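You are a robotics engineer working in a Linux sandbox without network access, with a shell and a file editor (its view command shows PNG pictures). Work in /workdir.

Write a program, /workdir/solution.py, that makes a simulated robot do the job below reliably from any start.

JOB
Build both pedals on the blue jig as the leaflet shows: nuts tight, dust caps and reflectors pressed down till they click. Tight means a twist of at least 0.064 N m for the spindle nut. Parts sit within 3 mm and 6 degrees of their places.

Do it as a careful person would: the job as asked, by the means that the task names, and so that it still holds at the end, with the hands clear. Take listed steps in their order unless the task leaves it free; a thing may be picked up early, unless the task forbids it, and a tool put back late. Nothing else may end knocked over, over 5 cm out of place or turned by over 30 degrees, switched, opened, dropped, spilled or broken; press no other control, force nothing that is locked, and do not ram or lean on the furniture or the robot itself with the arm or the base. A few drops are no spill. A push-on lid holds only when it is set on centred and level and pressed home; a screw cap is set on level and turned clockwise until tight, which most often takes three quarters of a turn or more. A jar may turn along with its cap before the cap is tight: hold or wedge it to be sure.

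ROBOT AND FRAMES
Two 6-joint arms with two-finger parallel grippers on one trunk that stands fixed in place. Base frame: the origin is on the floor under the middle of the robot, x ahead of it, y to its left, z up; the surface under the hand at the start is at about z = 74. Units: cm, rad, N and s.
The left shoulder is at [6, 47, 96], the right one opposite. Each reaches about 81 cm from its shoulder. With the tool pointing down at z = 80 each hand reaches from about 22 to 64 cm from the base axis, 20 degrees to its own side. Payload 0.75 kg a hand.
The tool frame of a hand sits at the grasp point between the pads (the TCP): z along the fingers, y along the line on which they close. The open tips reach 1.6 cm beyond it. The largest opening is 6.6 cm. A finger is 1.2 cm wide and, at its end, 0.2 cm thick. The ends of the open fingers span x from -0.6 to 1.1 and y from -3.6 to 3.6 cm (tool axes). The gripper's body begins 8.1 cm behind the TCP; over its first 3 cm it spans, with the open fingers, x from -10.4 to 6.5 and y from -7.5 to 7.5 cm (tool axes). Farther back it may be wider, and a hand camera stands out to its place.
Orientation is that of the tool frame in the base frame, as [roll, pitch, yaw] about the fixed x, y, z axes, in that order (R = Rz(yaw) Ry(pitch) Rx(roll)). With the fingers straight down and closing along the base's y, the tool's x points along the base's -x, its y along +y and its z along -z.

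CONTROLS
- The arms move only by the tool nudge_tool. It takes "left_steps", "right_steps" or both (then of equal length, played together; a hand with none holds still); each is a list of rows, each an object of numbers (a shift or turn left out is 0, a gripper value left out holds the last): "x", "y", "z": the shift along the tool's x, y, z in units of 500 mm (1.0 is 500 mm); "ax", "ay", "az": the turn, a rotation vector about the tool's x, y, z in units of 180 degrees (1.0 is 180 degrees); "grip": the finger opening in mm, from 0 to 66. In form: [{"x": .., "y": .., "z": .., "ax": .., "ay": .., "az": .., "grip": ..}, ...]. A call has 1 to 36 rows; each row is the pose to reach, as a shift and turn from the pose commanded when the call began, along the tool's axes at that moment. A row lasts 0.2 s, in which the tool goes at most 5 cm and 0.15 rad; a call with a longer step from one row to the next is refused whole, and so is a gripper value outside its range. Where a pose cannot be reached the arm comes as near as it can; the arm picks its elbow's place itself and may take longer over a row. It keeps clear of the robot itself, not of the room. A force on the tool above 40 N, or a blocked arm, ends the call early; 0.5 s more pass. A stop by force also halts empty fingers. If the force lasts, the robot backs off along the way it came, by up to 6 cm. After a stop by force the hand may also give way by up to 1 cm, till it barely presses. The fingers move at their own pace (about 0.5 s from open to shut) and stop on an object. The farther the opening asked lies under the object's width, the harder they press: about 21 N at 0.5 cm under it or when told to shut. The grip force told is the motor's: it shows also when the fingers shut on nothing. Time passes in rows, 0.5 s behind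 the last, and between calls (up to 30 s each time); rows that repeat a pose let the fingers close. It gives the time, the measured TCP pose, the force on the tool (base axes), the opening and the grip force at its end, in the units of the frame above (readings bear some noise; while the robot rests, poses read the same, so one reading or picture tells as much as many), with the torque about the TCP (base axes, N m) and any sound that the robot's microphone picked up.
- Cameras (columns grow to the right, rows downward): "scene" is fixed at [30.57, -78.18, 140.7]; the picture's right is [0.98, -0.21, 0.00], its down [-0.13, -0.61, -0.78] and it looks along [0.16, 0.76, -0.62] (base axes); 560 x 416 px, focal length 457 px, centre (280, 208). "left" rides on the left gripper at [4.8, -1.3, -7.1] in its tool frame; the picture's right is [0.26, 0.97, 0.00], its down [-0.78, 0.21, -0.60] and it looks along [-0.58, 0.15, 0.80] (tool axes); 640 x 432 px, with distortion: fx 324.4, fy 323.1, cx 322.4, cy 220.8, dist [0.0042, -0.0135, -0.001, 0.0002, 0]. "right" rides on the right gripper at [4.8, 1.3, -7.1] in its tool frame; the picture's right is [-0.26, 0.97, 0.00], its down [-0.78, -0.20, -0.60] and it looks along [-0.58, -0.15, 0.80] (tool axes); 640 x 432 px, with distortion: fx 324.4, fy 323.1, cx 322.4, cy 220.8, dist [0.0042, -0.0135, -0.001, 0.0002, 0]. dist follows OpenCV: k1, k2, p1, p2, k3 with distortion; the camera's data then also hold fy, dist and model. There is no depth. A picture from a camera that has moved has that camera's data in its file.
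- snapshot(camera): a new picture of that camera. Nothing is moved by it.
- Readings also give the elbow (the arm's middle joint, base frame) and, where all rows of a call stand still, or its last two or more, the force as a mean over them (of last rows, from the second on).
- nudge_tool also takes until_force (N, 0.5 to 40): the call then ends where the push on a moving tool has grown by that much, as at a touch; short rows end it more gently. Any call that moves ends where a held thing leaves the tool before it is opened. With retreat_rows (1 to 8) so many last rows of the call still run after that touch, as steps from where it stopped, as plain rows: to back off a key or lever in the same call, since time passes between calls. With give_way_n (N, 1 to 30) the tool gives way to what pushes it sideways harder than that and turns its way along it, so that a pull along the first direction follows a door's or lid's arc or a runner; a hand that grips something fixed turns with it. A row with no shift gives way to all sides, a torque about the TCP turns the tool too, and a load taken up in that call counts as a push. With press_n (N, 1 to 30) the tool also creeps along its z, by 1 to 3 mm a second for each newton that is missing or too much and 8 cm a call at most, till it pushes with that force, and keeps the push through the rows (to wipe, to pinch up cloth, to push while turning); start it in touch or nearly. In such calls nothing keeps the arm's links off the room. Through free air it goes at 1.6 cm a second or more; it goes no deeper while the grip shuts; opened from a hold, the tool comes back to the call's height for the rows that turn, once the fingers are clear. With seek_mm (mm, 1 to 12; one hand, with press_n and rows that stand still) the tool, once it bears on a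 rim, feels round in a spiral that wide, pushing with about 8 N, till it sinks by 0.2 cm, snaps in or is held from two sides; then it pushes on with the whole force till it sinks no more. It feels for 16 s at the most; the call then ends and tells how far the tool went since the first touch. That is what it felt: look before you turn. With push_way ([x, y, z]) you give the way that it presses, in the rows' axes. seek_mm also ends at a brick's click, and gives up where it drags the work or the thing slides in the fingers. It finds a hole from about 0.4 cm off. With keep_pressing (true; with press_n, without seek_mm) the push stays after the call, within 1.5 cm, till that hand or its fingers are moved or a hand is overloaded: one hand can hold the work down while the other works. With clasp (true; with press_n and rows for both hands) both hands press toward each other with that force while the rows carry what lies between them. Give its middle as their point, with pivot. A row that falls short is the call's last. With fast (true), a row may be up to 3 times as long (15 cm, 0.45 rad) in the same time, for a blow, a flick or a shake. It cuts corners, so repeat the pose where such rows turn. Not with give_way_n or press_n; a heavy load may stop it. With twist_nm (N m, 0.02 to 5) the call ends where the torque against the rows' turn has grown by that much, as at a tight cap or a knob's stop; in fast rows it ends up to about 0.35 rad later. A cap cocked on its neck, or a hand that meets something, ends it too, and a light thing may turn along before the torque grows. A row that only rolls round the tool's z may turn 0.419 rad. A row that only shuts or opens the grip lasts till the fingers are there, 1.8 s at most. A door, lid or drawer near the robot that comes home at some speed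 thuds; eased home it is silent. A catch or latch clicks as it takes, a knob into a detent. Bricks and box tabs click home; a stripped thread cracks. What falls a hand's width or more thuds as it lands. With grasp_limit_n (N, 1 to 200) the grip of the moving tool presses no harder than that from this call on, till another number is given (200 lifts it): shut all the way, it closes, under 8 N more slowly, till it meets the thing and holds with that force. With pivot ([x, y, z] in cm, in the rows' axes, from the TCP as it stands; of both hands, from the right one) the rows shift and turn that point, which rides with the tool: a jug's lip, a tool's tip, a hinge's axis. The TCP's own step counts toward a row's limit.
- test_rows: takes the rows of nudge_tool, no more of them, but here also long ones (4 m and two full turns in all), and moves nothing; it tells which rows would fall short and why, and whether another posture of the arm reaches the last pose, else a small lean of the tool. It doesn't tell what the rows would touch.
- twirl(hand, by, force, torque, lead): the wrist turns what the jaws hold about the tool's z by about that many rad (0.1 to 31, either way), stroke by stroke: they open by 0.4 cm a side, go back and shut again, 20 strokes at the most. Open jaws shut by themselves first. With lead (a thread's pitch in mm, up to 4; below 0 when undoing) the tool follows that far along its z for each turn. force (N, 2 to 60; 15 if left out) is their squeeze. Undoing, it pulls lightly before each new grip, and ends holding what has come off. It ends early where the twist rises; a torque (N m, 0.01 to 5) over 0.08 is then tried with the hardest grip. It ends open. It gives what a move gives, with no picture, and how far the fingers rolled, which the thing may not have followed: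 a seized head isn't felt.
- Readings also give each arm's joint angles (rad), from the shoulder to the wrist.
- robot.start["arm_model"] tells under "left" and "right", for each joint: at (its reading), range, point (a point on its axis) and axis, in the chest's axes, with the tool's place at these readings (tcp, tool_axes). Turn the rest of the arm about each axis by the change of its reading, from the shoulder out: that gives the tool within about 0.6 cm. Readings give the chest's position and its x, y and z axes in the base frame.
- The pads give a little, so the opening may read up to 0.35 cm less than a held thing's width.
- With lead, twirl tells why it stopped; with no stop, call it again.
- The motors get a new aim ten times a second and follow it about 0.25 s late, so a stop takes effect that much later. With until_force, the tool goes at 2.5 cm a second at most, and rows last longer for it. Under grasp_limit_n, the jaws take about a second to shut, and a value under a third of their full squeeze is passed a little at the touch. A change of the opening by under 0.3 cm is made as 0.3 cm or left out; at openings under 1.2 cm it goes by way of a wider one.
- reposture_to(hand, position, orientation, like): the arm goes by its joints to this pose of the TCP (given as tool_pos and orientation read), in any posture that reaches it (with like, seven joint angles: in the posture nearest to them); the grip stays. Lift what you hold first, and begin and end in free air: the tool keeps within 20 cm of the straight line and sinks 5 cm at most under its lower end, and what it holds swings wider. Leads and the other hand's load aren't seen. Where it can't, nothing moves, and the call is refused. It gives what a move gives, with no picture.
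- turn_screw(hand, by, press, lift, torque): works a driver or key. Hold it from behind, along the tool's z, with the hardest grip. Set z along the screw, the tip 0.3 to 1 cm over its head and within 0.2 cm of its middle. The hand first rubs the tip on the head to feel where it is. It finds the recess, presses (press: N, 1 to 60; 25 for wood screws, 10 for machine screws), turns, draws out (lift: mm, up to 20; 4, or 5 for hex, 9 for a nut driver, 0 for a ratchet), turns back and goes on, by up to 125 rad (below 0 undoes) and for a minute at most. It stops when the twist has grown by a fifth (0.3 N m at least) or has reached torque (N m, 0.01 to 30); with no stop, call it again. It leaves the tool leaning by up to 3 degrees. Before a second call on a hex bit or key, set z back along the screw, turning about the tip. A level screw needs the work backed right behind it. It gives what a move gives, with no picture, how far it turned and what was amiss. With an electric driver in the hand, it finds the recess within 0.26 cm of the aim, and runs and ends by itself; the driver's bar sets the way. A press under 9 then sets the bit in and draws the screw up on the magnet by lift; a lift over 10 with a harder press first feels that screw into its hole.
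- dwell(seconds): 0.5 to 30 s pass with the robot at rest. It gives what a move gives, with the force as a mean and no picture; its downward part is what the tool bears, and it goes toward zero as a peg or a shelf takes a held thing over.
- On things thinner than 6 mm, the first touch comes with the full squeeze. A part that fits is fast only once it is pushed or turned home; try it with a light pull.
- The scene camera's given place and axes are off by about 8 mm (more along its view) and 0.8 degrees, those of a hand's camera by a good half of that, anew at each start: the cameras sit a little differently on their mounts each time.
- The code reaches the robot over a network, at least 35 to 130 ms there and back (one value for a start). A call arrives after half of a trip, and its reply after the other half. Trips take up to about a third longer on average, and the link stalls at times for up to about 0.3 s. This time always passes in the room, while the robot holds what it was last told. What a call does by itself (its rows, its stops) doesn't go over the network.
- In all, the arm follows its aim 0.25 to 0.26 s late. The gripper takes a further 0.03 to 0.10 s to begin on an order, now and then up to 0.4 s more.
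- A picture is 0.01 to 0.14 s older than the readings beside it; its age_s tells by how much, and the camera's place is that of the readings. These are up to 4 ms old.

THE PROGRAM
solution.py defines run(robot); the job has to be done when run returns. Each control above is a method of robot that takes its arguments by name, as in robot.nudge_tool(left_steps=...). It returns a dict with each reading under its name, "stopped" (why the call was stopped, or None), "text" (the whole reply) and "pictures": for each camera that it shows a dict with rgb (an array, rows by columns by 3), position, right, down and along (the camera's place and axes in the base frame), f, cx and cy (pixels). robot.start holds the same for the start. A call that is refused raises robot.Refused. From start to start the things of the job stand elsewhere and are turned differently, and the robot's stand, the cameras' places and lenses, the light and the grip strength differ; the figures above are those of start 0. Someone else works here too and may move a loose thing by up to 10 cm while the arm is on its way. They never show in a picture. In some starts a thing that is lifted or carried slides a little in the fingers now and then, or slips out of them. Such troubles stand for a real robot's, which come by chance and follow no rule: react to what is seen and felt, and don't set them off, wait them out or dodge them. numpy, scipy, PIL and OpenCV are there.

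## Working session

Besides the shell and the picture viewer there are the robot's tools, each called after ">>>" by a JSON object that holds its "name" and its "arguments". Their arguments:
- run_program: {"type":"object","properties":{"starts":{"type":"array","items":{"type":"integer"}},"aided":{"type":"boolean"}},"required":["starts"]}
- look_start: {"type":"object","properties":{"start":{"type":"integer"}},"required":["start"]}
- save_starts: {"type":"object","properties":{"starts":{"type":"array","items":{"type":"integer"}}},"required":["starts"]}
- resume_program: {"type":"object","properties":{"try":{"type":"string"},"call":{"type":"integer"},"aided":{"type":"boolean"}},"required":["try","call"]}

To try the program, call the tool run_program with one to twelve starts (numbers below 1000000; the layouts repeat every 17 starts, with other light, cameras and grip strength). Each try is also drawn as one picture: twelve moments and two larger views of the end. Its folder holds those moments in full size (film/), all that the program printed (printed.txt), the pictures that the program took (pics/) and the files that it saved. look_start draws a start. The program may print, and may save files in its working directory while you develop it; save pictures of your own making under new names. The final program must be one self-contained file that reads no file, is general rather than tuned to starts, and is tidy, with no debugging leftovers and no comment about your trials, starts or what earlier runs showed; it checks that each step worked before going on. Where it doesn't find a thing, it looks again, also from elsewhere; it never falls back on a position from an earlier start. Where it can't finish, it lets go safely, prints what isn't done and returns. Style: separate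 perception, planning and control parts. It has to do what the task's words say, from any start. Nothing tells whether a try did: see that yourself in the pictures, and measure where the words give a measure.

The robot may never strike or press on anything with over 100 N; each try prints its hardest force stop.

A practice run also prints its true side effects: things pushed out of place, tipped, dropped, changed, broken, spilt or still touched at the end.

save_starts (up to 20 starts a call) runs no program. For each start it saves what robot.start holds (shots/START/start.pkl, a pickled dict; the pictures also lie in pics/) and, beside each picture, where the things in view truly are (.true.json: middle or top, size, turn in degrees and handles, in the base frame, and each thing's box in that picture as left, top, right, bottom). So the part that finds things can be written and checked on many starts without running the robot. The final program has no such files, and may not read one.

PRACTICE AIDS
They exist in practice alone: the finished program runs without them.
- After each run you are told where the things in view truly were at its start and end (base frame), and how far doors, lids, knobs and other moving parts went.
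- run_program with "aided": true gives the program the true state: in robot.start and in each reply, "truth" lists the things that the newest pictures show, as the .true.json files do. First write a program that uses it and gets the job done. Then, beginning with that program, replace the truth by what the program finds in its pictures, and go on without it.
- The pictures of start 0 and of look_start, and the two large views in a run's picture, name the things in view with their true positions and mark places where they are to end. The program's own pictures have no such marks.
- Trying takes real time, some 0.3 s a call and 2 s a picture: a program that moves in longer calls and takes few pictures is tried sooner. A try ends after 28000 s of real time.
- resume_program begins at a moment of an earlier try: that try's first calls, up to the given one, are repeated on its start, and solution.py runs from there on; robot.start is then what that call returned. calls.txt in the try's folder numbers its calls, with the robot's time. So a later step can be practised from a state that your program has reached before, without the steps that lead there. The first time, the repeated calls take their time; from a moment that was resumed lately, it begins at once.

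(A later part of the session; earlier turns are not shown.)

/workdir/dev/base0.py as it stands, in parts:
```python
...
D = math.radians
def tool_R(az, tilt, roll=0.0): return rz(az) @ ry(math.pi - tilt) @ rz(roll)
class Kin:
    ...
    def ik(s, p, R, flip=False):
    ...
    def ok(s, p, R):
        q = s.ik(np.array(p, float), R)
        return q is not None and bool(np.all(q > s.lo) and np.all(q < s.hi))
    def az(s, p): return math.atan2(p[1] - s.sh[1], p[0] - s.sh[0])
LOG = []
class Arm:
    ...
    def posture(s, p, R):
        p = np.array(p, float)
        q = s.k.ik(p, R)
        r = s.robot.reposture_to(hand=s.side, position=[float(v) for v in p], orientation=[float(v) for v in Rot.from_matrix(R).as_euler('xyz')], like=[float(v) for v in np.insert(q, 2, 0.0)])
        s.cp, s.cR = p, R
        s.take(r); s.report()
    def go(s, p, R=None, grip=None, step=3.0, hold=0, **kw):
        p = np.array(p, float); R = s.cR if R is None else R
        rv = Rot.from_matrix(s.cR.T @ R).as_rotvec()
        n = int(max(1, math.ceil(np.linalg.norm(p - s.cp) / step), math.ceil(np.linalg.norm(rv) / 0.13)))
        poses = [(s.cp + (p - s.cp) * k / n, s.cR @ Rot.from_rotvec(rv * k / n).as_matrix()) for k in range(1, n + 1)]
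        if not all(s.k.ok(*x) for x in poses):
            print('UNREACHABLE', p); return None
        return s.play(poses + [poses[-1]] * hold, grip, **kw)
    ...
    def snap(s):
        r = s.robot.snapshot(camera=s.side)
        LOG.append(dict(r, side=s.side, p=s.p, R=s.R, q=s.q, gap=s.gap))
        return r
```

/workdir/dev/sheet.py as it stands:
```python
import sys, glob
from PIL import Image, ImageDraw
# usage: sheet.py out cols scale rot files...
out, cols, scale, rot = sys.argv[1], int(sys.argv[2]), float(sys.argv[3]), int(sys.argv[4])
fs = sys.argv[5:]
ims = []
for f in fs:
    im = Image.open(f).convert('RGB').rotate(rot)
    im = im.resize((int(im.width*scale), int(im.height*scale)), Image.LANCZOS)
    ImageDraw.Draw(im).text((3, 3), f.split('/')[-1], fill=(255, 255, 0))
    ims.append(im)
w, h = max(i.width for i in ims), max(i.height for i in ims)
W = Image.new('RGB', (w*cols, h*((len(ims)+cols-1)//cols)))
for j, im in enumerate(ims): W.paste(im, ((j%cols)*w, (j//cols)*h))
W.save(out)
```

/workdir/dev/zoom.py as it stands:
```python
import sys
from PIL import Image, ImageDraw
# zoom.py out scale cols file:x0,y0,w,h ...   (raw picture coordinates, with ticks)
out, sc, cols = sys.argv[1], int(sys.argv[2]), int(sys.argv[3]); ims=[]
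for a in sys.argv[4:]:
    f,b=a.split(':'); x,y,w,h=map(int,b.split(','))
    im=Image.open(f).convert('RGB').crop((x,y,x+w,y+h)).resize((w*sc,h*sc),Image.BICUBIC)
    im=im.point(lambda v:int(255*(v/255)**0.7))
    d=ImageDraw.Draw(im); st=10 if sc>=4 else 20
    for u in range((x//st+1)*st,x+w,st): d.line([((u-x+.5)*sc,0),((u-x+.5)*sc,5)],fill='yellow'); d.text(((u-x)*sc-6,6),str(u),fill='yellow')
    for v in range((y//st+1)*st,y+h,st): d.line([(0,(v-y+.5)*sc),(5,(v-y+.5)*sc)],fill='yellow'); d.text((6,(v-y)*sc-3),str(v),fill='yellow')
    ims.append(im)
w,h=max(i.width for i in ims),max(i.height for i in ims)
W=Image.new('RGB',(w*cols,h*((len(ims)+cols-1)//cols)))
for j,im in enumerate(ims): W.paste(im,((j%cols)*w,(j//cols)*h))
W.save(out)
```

View /workdir/tmp/a.png

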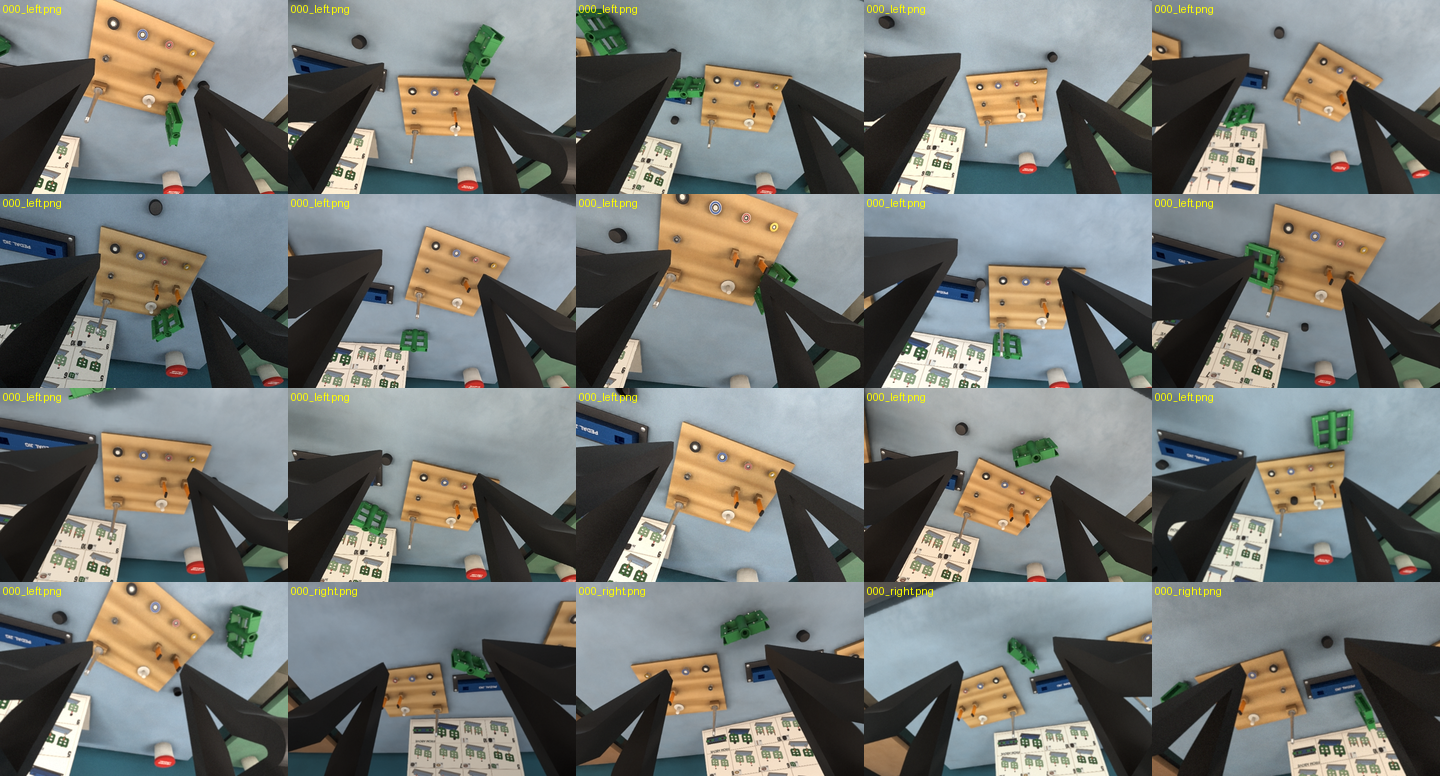

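```bash
cd /workdir
cat dev/jigpos.py | head -40; python dev/jigpos.py; cat > dev/x7.py <<'E'

def run(robot):
    try:
        for side in ('left', 'right'):
            a = Arm(robot, side); s = -a.k.s
            def pose(p, tilt, daz, roll):
                return np.array(p, float), tool_R(a.k.az(p) + D(daz * s), D(tilt), D(roll))
            def visit(p, tilt, daz, roll=180, grip=None):
                p, R = pose(p, tilt, daz, roll)
                if not a.k.ok(p, R): print('skip', p); return
                q = a.k.ik(p, R)
                if np.abs(q - a.q).max() > 0.9: a.posture(p, R)
                else: a.go(p, R, grip=grip, hold=1)
                a.snap()
            y0 = 27 if side == 'left' else -23
            visit([46, y0, 104], 33, 20)
            visit([52, y0, 98], 33, 20)
            visit([52, y0, 92], 33, 25)
            visit([50, y0 + s * 4, 85], 33, 25)
            visit([49, y0 - s * 2, 83], 33, 25)
            visit([50, y0 - s * 7, 83], 33, 30)
            visit([50, y0 - s * 7, 83], 33, 30, grip=20)
            visit([50, y0 - s * 7, 83], 33, 30, grip=5)
            visit([52, y0 - s * 7, 95], 33, 30, grip=40)
            visit([63, y0 - s * 9, 95], 33, 30, grip=66)
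            visit([55, 2 + s * 7, 97], 35, 15)
            visit([55, 2 + s * 7, 90], 35, 15)
            visit([55, 2 + s * 7, 84], 35, 15)
            visit([54, 2 + s * 5, 82], 30, 12)
            visit([52, 2 + s * 2, 92], 45, 40)
            visit([48, 2 + s * 7, 96], 15, 20)
            visit([48, 2 + s * 9, 102], 30, 0, 90 * s)
            visit([48, y0, 100], 10, 0, 0)
            visit([42, y0, 95], 25, -20, 0)
            visit([48, y0, 98], 10, 30, 0)
            visit([46, y0, 100], 20, 0, -90 * s)
            visit([52, y0, 98], 33, -20)
            visit([35, s * 35, 105], 10, 0, 0)
    finally:
        pickle.dump(LOG, open('log.pkl', 'wb'))
E
cat dev/base0.py dev/x7.py > solution.py
```

```text
import pickle, numpy as np, cv2, json
def back(c,u,v,z):
    d=np.array(c['along'])+np.array(c['right'])*(u-c['cx'])/c['f']+np.array(c['down'])*(v-c['cy'])/c['f']
    return np.array(c['position'])+d*(z-c['position'][2])/d[2]
for i in range(17):
    s=pickle.load(open(f'shots/{i}/start.pkl','rb')); c=s['pictures']['scene']
    hsv=cv2.cvtColor(c['rgb'],cv2.COLOR_RGB2HSV)
    m=((hsv[...,0]>102)&(hsv[...,0]<118)&(hsv[...,1]>150)&(hsv[...,2]>40)).astype(np.uint8)
    m=cv2.morphologyEx(m,cv2.MORPH_CLOSE,np.ones((3,3)))
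    n,l,st,ce=cv2.connectedComponentsWithStats(m)
    best=None
    for k in range(1,n):
        p=back(c,*ce[k],76)
        if 35<p[0]<75 and abs(p[1])<20 and (best is None or st[k,4]>st[best,4]): best=k
    ys,xs=np.nonzero(l==best)
    P=np.array([back(c,x,y,76)[:2] for x,y in zip(xs,ys)],np.float32)
    (cx,cy),(w,h),a=cv2.minAreaRect(P)
    if w<h: w,h,a=h,w,a+90
    d=np.array([np.cos(np.radians(a)),np.sin(np.radians(a))]); d*=np.sign(d[1])
    sl,sr=np.array([cx,cy])+6*d,np.array([cx,cy])-6*d
    print(i,np.round([cx,cy,w,h,np.degrees(np.arctan2(d[1],d[0]))-90],1),'dist L %.1f R %.1f'%(np.linalg.norm(sl-[6,47]),np.linalg.norm(sr-[6,-47])), s['arm_model']['left']['point'][1], s['arm_model']['right']['point'][1])
0 [53.5 -0.3 20.6  3.9  0.1] dist L 63.0 R 62.5 [6.0, 47.0, 0.0] [6.0, -47.0, 0.0]
1 [55.7  0.8 20.9  3.8 -0.2] dist L 64.0 R 64.9 [6.0, 47.0, 0.0] [6.0, -47.0, 0.0]
2 [52.8 -0.4 20.7  3.9  0.1] dist L 62.5 R 62.0 [6.0, 47.0, 0.0] [6.0, -47.0, 0.0]
3 [52.1 -7.  15.5  4.7  1.6] dist L 66.4 R 57.4 [6.0, 47.0, 0.0] [6.0, -47.0, 0.0]
4 [54.3  2.2 18.2  3.7  0. ] dist L 62.0 R 64.8 [6.0, 47.0, 0.0] [6.0, -47.0, 0.0]
5 [51.9  2.5 20.8  4.7 -0.2] dist L 59.9 R 63.3 [6.0, 47.0, 0.0] [6.0, -47.0, 0.0]
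6 [53.8 -1.1 20.8  4.7 -0.8] dist L 63.7 R 62.2 [6.0, 47.0, 0.0] [6.0, -47.0, 0.0]
7 [53.7  0.  18.2  3.7  0.5] dist L 62.8 R 62.9 [6.0, 47.0, 0.0] [6.0, -47.0, 0.0]
8 [55.2 -8.4 20.4  4.8 -0.1] dist L 69.8 R 59.0 [6.0, 47.0, 0.0] [6.0, -47.0, 0.0]
9 [54.1  3.3 21.   4.2  0.1] dist L 61.1 R 65.4 [6.0, 47.0, 0.0] [6.0, -47.0, 0.0]
10 [53.7 -7.2 20.1  4.6  0.1] dist L 67.8 R 58.5 [6.0, 47.0, 0.0] [6.0, -47.0, 0.0]
11 [53.5  2.7 23.7  6.4  0.3] dist L 61.0 R 64.6 [6.0, 47.0, 0.0] [6.0, -47.0, 0.0]
12 [54.7  0.8 20.6  3.7 -0.2] dist L 63.1 R 64.1 [6.0, 47.0, 0.0] [6.0, -47.0, 0.0]
13 [54.9  4.8 23.3  6.  -0.2] dist L 60.8 R 67.0 [6.0, 47.0, 0.0] [6.0, -47.0, 0.0]
14 [54.9 -1.8 19.8  4.1  2.1] dist L 64.8 R 62.9 [6.0, 47.0, 0.0] [6.0, -47.0, 0.0]
15 [54.9  6.  12.5  4.1  1.6] dist L 60.0 R 68.0 [6.0, 47.0, 0.0] [6.0, -47.0, 0.0]
16 [53.6  4.2 19.9  3.8 -0.2] dist L 60.2 R 65.6 [6.0, 47.0, 0.0] [6.0, -47.0, 0.0]
```

>>> {"name": "run_program", "arguments": {"starts": [7], "aided": true}}

```text
start 7: the program ran to its end; ended at 78 s after 92 calls; force stops 0; side effects: none; picture: runs/009_start7/film.png
truly, at the start (base frame, cm): pedal spindle middle [63.8, 16.9, 81.7], turned -97.0 degrees; dust seal middle [48.7, 18.7, 76.4], turned -97.0 degrees; inner bearing middle [49.4, 24.5, 76.5], turned -97.0 degrees; pedal body middle [50.5, 46.3, 78.4], turned -74.0 degrees; outer bearing middle [50.1, 30.3, 76.5], turned -97.0 degrees; spindle washer middle [50.8, 36.0, 76.4], turned -97.0 degrees; pedal spindle middle [65.9, -14.3, 81.7], turned -91.0 degrees; dust seal middle [50.7, -14.1, 76.4], turned -91.0 degrees; inner bearing middle [50.6, -19.9, 76.5], turned -91.0 degrees; pedal body middle [55.3, -40.2, 78.4], turned 56.0 degrees;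 outer bearing middle [50.5, -25.7, 76.5], turned -91.0 degrees; spindle washer middle [50.5, -31.5, 76.4], turned -91.0 degrees; spindle nut middle [55.9, 17.9, 76.6], turned -97.0 degrees; dust cap middle [40.9, 16.4, 75.0], turned -35.0 degrees; pedal reflector middle [57.3, 29.6, 78.5], turned -97.0 degrees; pedal reflector middle [58.0, 35.4, 78.5], turned -97.0 degrees
truly, at the end (base frame, cm): pedal spindle middle [63.8, 16.9, 81.7], turned -97.0 degrees; dust seal middle [48.7, 18.7, 76.4], turned -97.0 degrees; inner bearing middle [49.4, 24.5, 76.5], turned -97.0 degrees; pedal body middle [50.5, 46.3, 78.4], turned -74.0 degrees; outer bearing middle [50.1, 30.3, 76.5], turned -97.0 degrees; spindle washer middle [50.8, 36.0, 76.4], turned -97.0 degrees; pedal spindle middle [65.9, -14.3, 81.7], turned -91.0 degrees; dust seal middle [50.7, -14.1, 76.4], turned -91.0 degrees; inner bearing middle [50.6, -19.9, 76.5], turned -91.0 degrees; pedal body middle [55.3, -40.2, 78.4], turned 56.0 degrees; outer bearing middle [50.5, -25.7, 76.5], turned -91.0 degrees; spindle washer middle [50.5, -31.5, 76.4], turned -91.0 degrees; spindle nut middle [55.9, 17.9, 76.6], turned -97.0 degrees; dust cap middle [40.9, 16.4, 75.0], turned -35.0 degrees; pedal reflector middle [57.3, 29.6, 78.5], turned -97.0 degrees; pedal reflector middle [58.0, 35.4, 78.5], turned -97.0 degrees
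0.6] gap 6.59 0.0 t 44.0 None 
right cmd [ 52. -23.  92.] err [ 0.13  0.11 -0.59] rot [0.05 0.52 0.02] f [0.8 0.8 1.4] gap 6.59 0.1 t 45.3 None 
right cmd [ 50. -27.  85.] err [-0.21  0.3  -0.45] rot [-0.41  0.52  0.18] f [0.7 0.6 1.1] gap 6.59 0.1 t 46.7 None 
right cmd [ 49. -21.  83.] err [-0.54 -0.23 -0.67] rot [-0.52  0.92 -0.12] f [-2.6 -2.6  1. ] gap 6.59 0.1 t 48.2 None 
right cmd [ 50. -16.  83.] err [-0.54 -0.25 -0.62] rot [-0.59  0.86  0.01] f [-2.  -2.   0.9] gap 6.59 0.0 t 49.5 None 
right cmd [ 50. -16.  83.] err [-0.5  -0.22 -0.58] rot [-0.59  0.86 -0.11] f [-2.4 -1.4  0.8] gap 2.03 0.0 t 50.8 None 
right cmd [ 50. -16.  83.] err [-0.49 -0.21 -0.58] rot [-0.59  0.86 -0.11] f [-2.7 -1.5  0. ] gap 0.43 0.0 t 52.0 None 
right cmd [ 52. -16.  95.] err [-0.38 -0.27 -2.36] rot [-1.36  2.08 -0.02] f [ 0.3 -0.4 -1.9] gap 4.02 0.1 t 53.9 None 
right cmd [ 63. -14.  95.] err [-0.13 -0.07 -1.36] rot [-0.51  0.8  -0.11] f [-6.8 -4.6 -0.9] gap 6.59 0.1 t 55.6 None 
right cmd [55. -5. 97.] err [-0.15  0.07 -2.84] rot [-1.98  1.96 -0.44] f [6.2 5.7 0. ] gap 6.59 0.1 t 57.4 None 
right cmd [55. -5. 90.] err [-0.16 -0.16 -0.63] rot [-0.62  0.58 -0.09] f [0.7 1.2 2.1] gap 6.59 0.1 t 58.9 None 
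right cmd [55. -5. 84.] err [-0.16 -0.05 -0.82] rot [-0.36  0.58 -0.04] f [1.2 0.5 1.6] gap 6.59 0.1 t 60.2 None 
right cmd [54. -3. 82.] err [-0.42 -0.42 -1.22] rot [-0.78  1.17 -0.13] f [-5.  -4.7  0.6] gap 6.59 0.2 t 61.3 None 
right cmd [52.  0. 92.] err [-0.46 -0.21 -2.96] rot [-2.27  2.06  0.59] f [ 0.6 -0.3 -1.9] gap 6.59 0.0 t 62.9 None 
right cmd [48. -5. 96.] err [-0.21 -0.09 -2.22] rot [-1.48  1.38 -0.09] f [-1.4 -1.1 -1.6] gap 6.59 0.0 t 64.8 None 
right cmd [ 48.  -7. 102.] err [-0.02  0.17 -2.15] rot [-1.8   1.3   0.27] f [5.5 4.8 0.5] gap 6.59 0.1 t 66.5 None 
right cmd [ 48. -23. 100.] err [ 0.1   0.06 -1.54] rot [-0.77  1.51  0.38] f [5.  2.9 0. ] gap 6.59 0.0 t 68.5 None 
right cmd [ 42. -23.  95.] err [-0.19  0.04 -1.2 ] rot [-0.89  1.34  0.05] f [ 3.8  2.6 -0.6] gap 6.59 0.2 t 70.2 None 
right cmd [ 48. -23.  98.] err [-0.33 -0.17 -0.73] rot [-0.37  0.72  0.1 ] f [-3.4 -3.1 -1.1] gap 6.59 0.1 t 72.0 None 
right cmd [ 46. -23. 100.] err [-0.04  0.04 -1.39] rot [-1.48  1.68  0.38] f [4.2 3.1 0.4] gap 6.59 0.0 t 73.5 None 
right cmd [ 52. -23.  98.] err [-0.17  0.01 -0.39] rot [-0.36  0.37  0.54] f [0.8 0.5 1. ] gap 6.59 0.1 t 75.1 None 
right cmd [ 35. -35. 105.] err [ 0.2   0.09 -0.61] rot [-0.34  1.07 -0.14] f [3.2 1.3 1. ] gap 6.59 0.0 t 77.8 None
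```

```bash
cd /workdir; P=runs/009_start7/pics; ls $P/*.png | tr '\n' ' ' | sed 's#runs/009_start7/pics/##g'; L=($(ls $P/*_left.png | tail -n +2)); python dev/sheet.py tmp/a.png 3 0.8 0 ${L[0]} ${L[2]} ${L[4]} ${L[6]} ${L[7]} ${L[9]} ${L[11]} ${L[12]} ${L[13]}
```

```text
000_left.png 000_right.png 000_scene.png 002_left.png 004_left.png 007_left.png 009_left.png 011_left.png 013_left.png 016_left.png 018_left.png 020_left.png 022_left.png 025_left.png 027_left.png 029_left.png 031_left.png 034_left.png 036_left.png 038_left.png 041_left.png 043_left.png 045_left.png 048_left.png 050_left.png 052_left.png 055_right.png 057_right.png 059_right.png 061_right.png 064_right.png 066_right.png 068_right.png 070_right.png 073_right.png 075_right.png 077_right.png 080_right.png 082_right.png 084_right.png 086_right.png 089_right.png 091_right.png 093_right.png 096_right.png 098_right.png 100_right.png 102_right.png 105_right.png 
```

View /workdir/tmp/a.png

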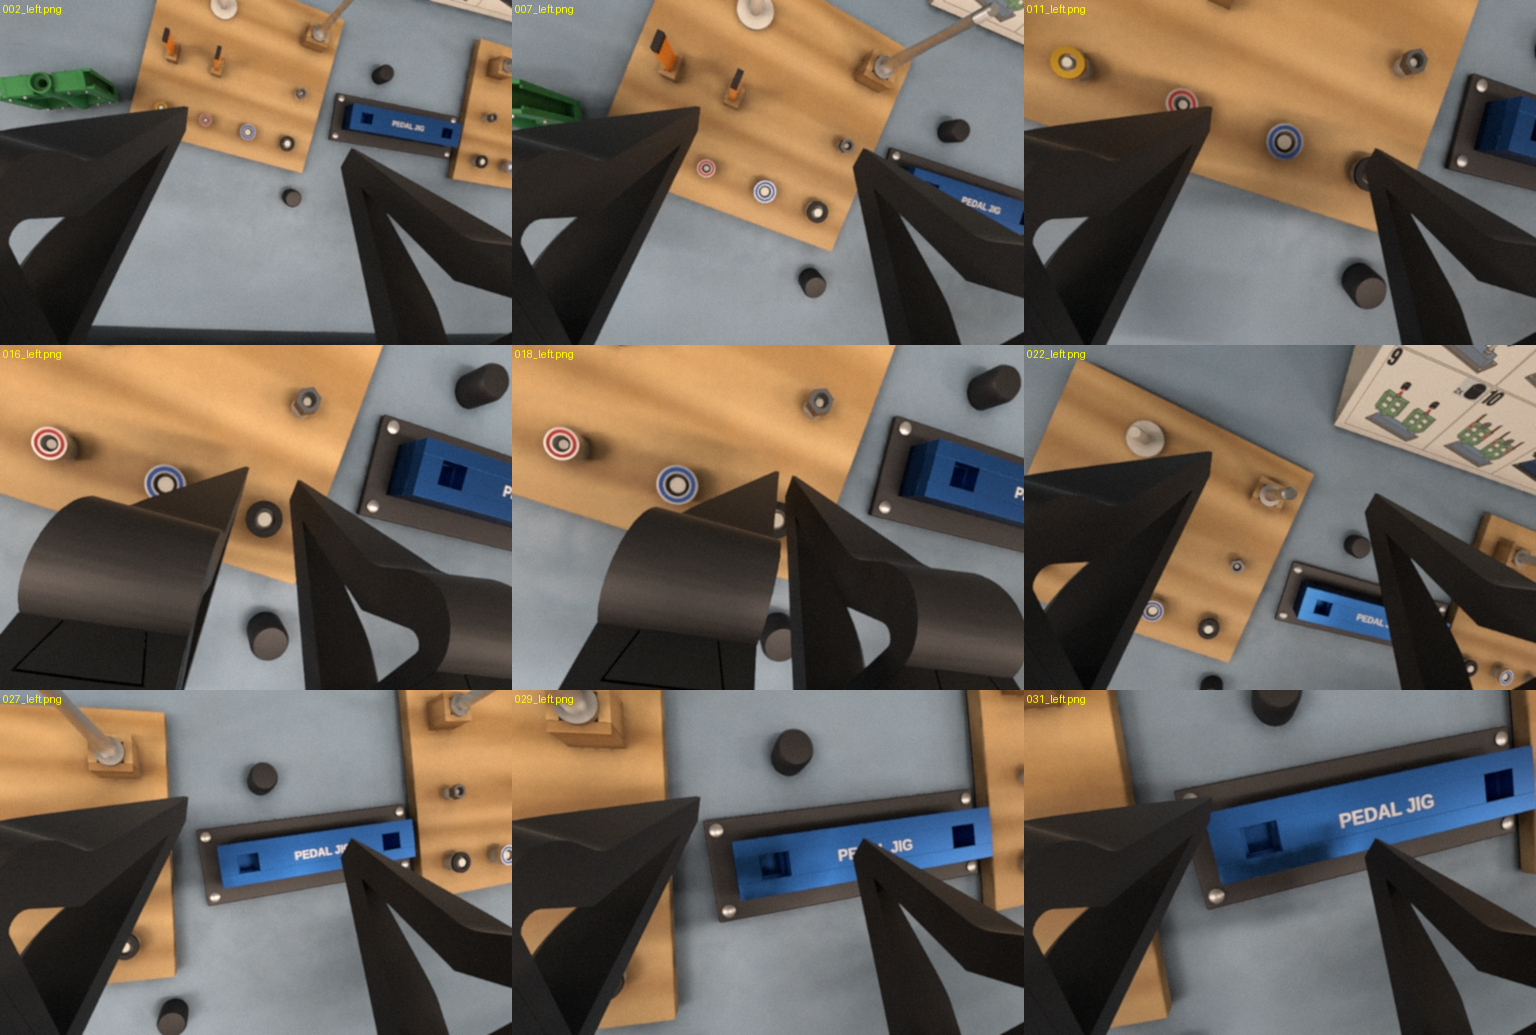

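```bash
cd /workdir; P=runs/009_start7/pics; python dev/zoom.py tmp/a.png 5 3 $P/016_left.png:280,140,110,110 $P/018_left.png:165,125,110,100 $P/016_left.png:20,80,100,90 $P/011_left.png:10,35,100,90 $P/016_left.png:335,25,100,90 $P/031_left.png:245,130,110,100 $P/029_left.png:20,0,110,80 $P/022_left.png:260,140,100,90 $P/007_left.png:155,20,150,110
```

```text
(no output)
```

View /workdir/tmp/a.png

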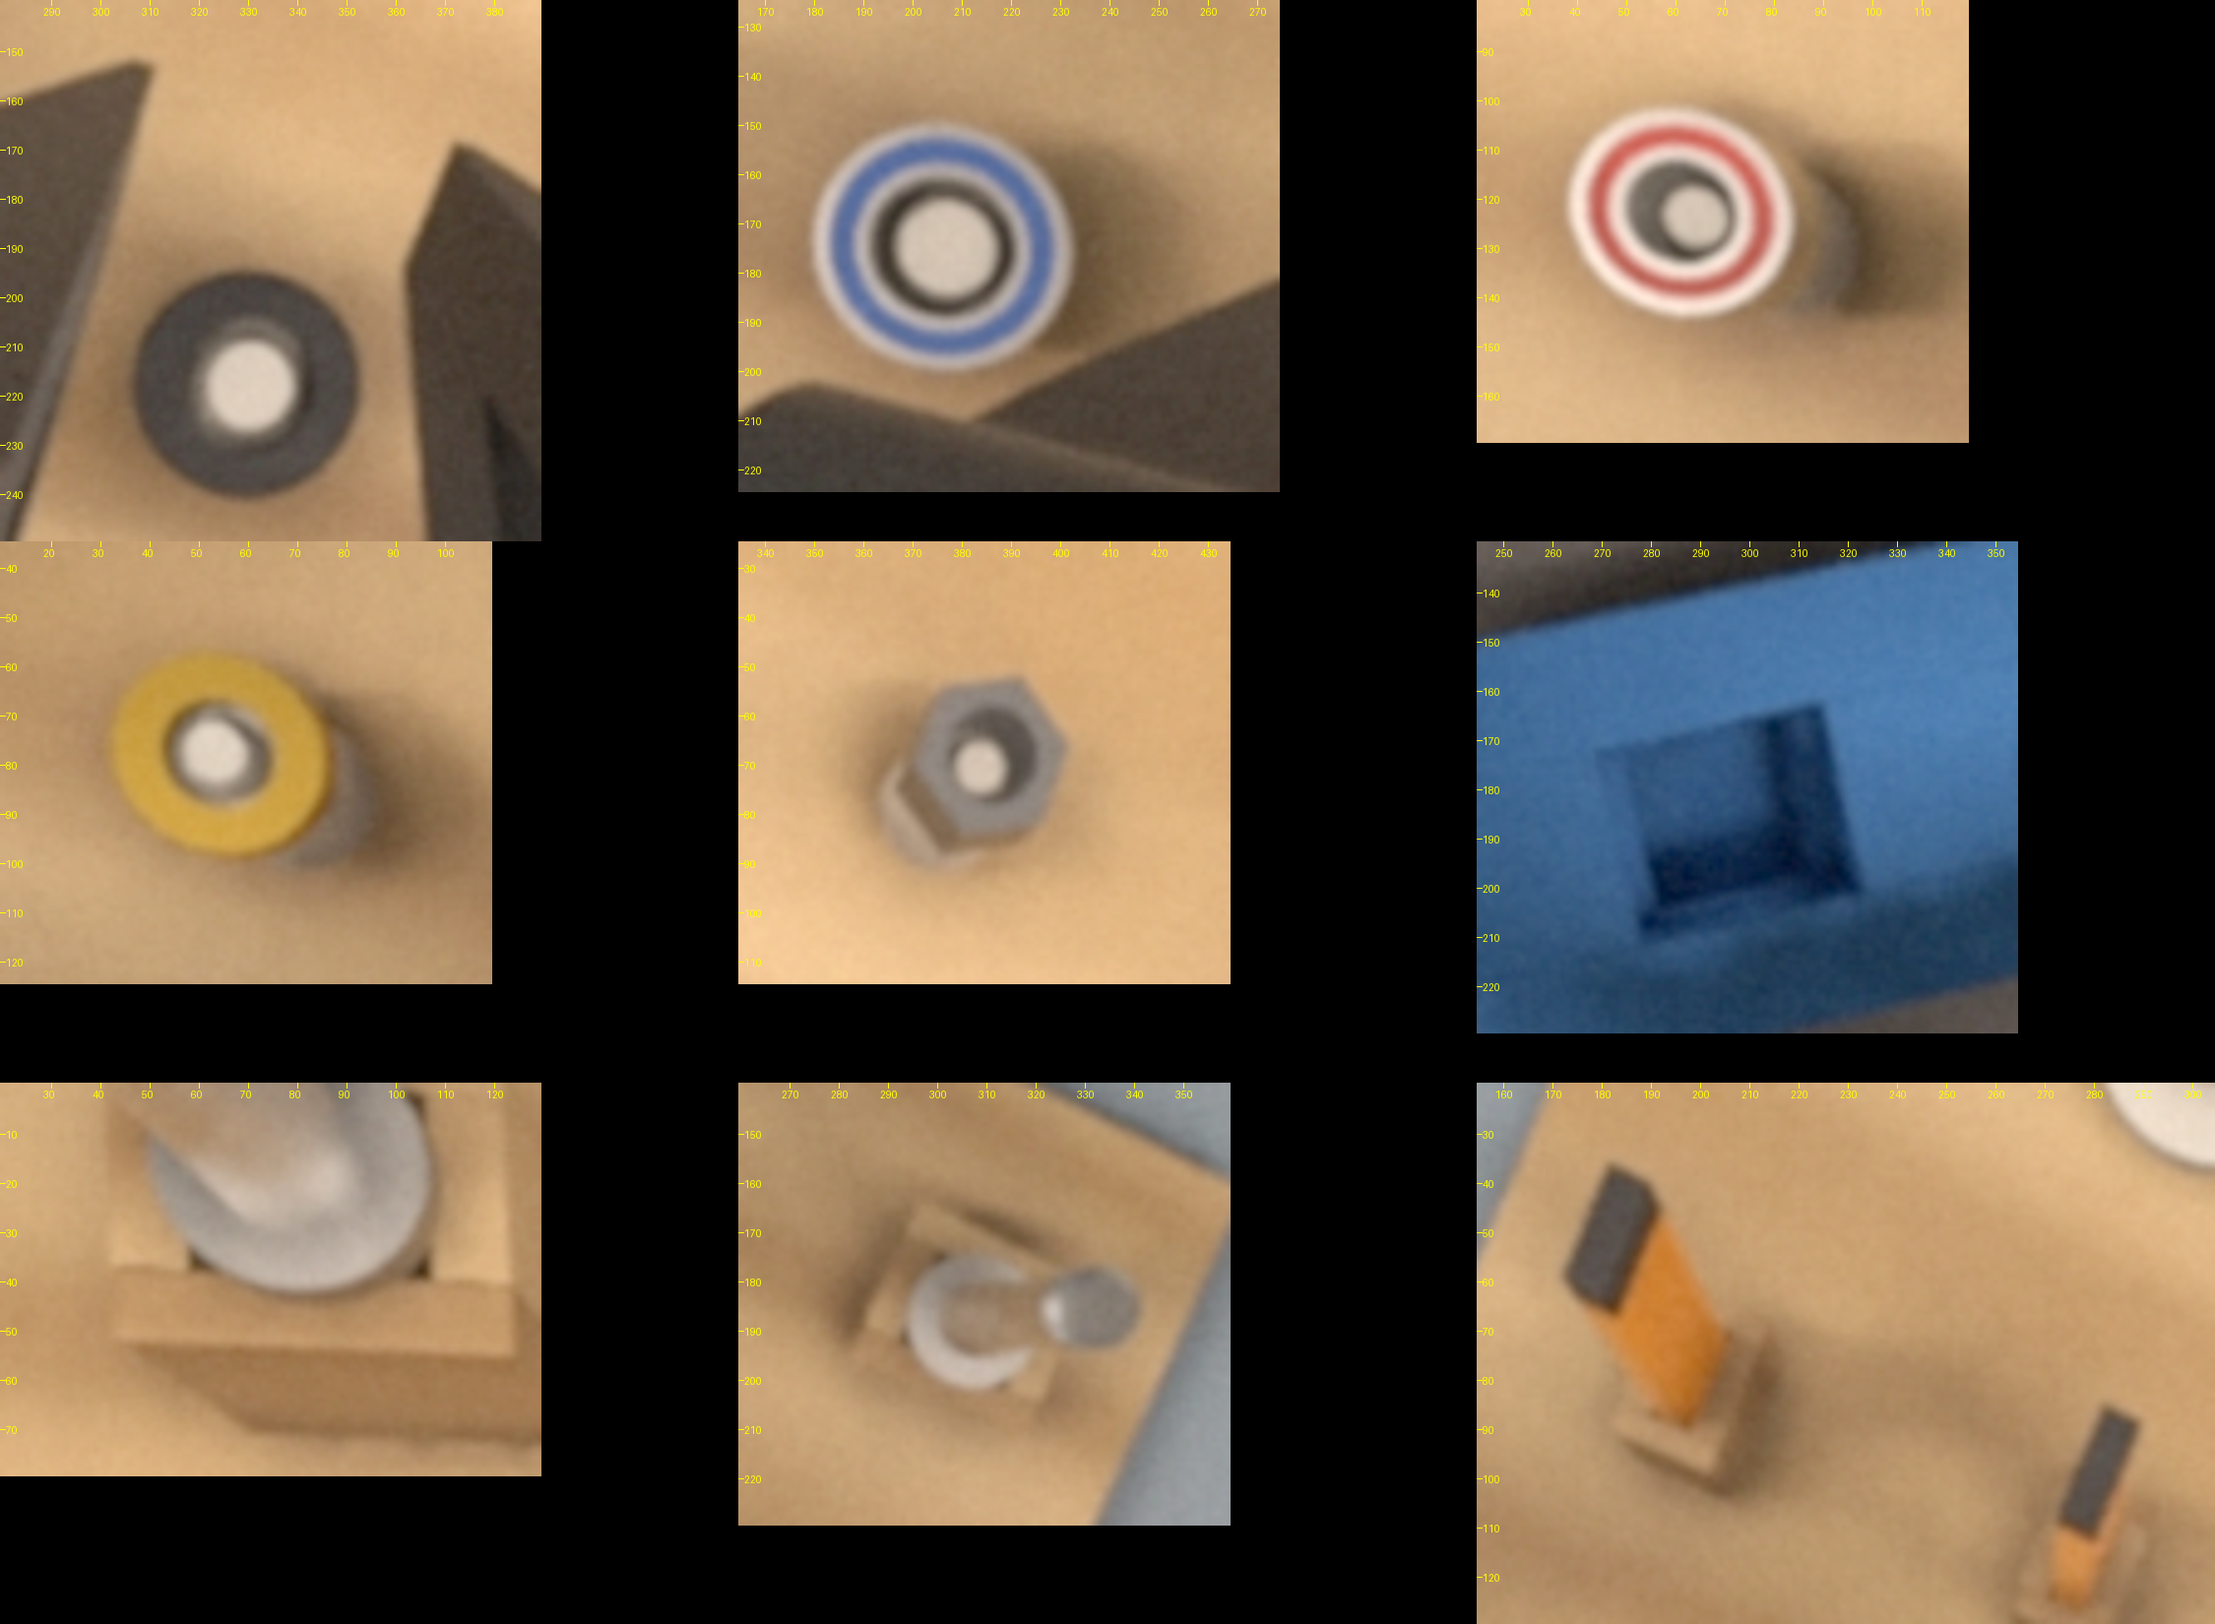

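```bash
cd /workdir; cat > dev/an9.py <<'E'
import cv2,numpy as np,sys
from scipy.optimize import least_squares
from scipy.special import erf
def prof(f,p0,p1,w=8):
    im=cv2.imread(f)[...,::-1].astype(float)
    p0,p1=np.array(p0,float),np.array(p1,float); t=(p1-p0); L=np.linalg.norm(t); t/=L; n=np.array([-t[1],t[0]])
    ys,xs=np.mgrid[:im.shape[0],:im.shape[1]]; a=(xs-p0[0])*t[0]+(ys-p0[1])*t[1]; b=(xs-p0[0])*n[0]+(ys-p0[1])*n[1]
    m=(a>0)&(a<L)&(abs(b)<w); a,b,v=a[m],b[m],im[m][:,1]/255
    for g in (1,1.4,1.8,2.2):
        def res(x):
            s=0.5*(1+erf((b-x[0]-x[1]*(a-L/2))/(x[2]*2**.5)))
            return ((x[3]+x[5]*(a-L/2))**g*(1-s)+(x[4]+x[6]*(a-L/2))**g*s)**(1/g)-v
        r=least_squares(res,[0,0,1,v[b<-4].mean(),v[b>4].mean(),0,0])
        print(f[-22:],g,'pos %.2f sigma %.2f rms %.4f'%(r.x[0],r.x[2],np.sqrt(np.mean(r.fun**2))),r.x[3:5].round(2))
P='runs/009_start7/pics/'
prof(P+'016_left.png',(362.5,198),(366,245),6)
prof(P+'016_left.png',(280,160),(302,153),6)
E
python dev/an9.py; P=runs/009_start7/pics;  python dev/zoom.py tmp/a.png 2 2 $P/016_left.png:0,130,640,302 $P/068_right.png:0,130,640,302 $P/004_left.png:0,110,640,322 $P/057_right.png:0,110,640,322
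```

```text
art7/pics/016_left.png 1 pos 0.55 sigma 0.89 rms 0.0188 [0.14 0.45]
art7/pics/016_left.png 1.4 pos 0.67 sigma 0.87 rms 0.0188 [0.14 0.45]
art7/pics/016_left.png 1.8 pos 0.77 sigma 0.86 rms 0.0188 [0.14 0.45]
art7/pics/016_left.png 2.2 pos 0.87 sigma 0.84 rms 0.0188 [0.14 0.45]
art7/pics/016_left.png 1 pos 0.14 sigma 0.93 rms 0.0071 [0.55 0.2 ]
art7/pics/016_left.png 1.4 pos 0.04 sigma 0.92 rms 0.0070 [0.55 0.2 ]
art7/pics/016_left.png 1.8 pos -0.06 sigma 0.90 rms 0.0070 [0.55 0.2 ]
art7/pics/016_left.png 2.2 pos -0.16 sigma 0.89 rms 0.0071 [0.55 0.2 ]
```

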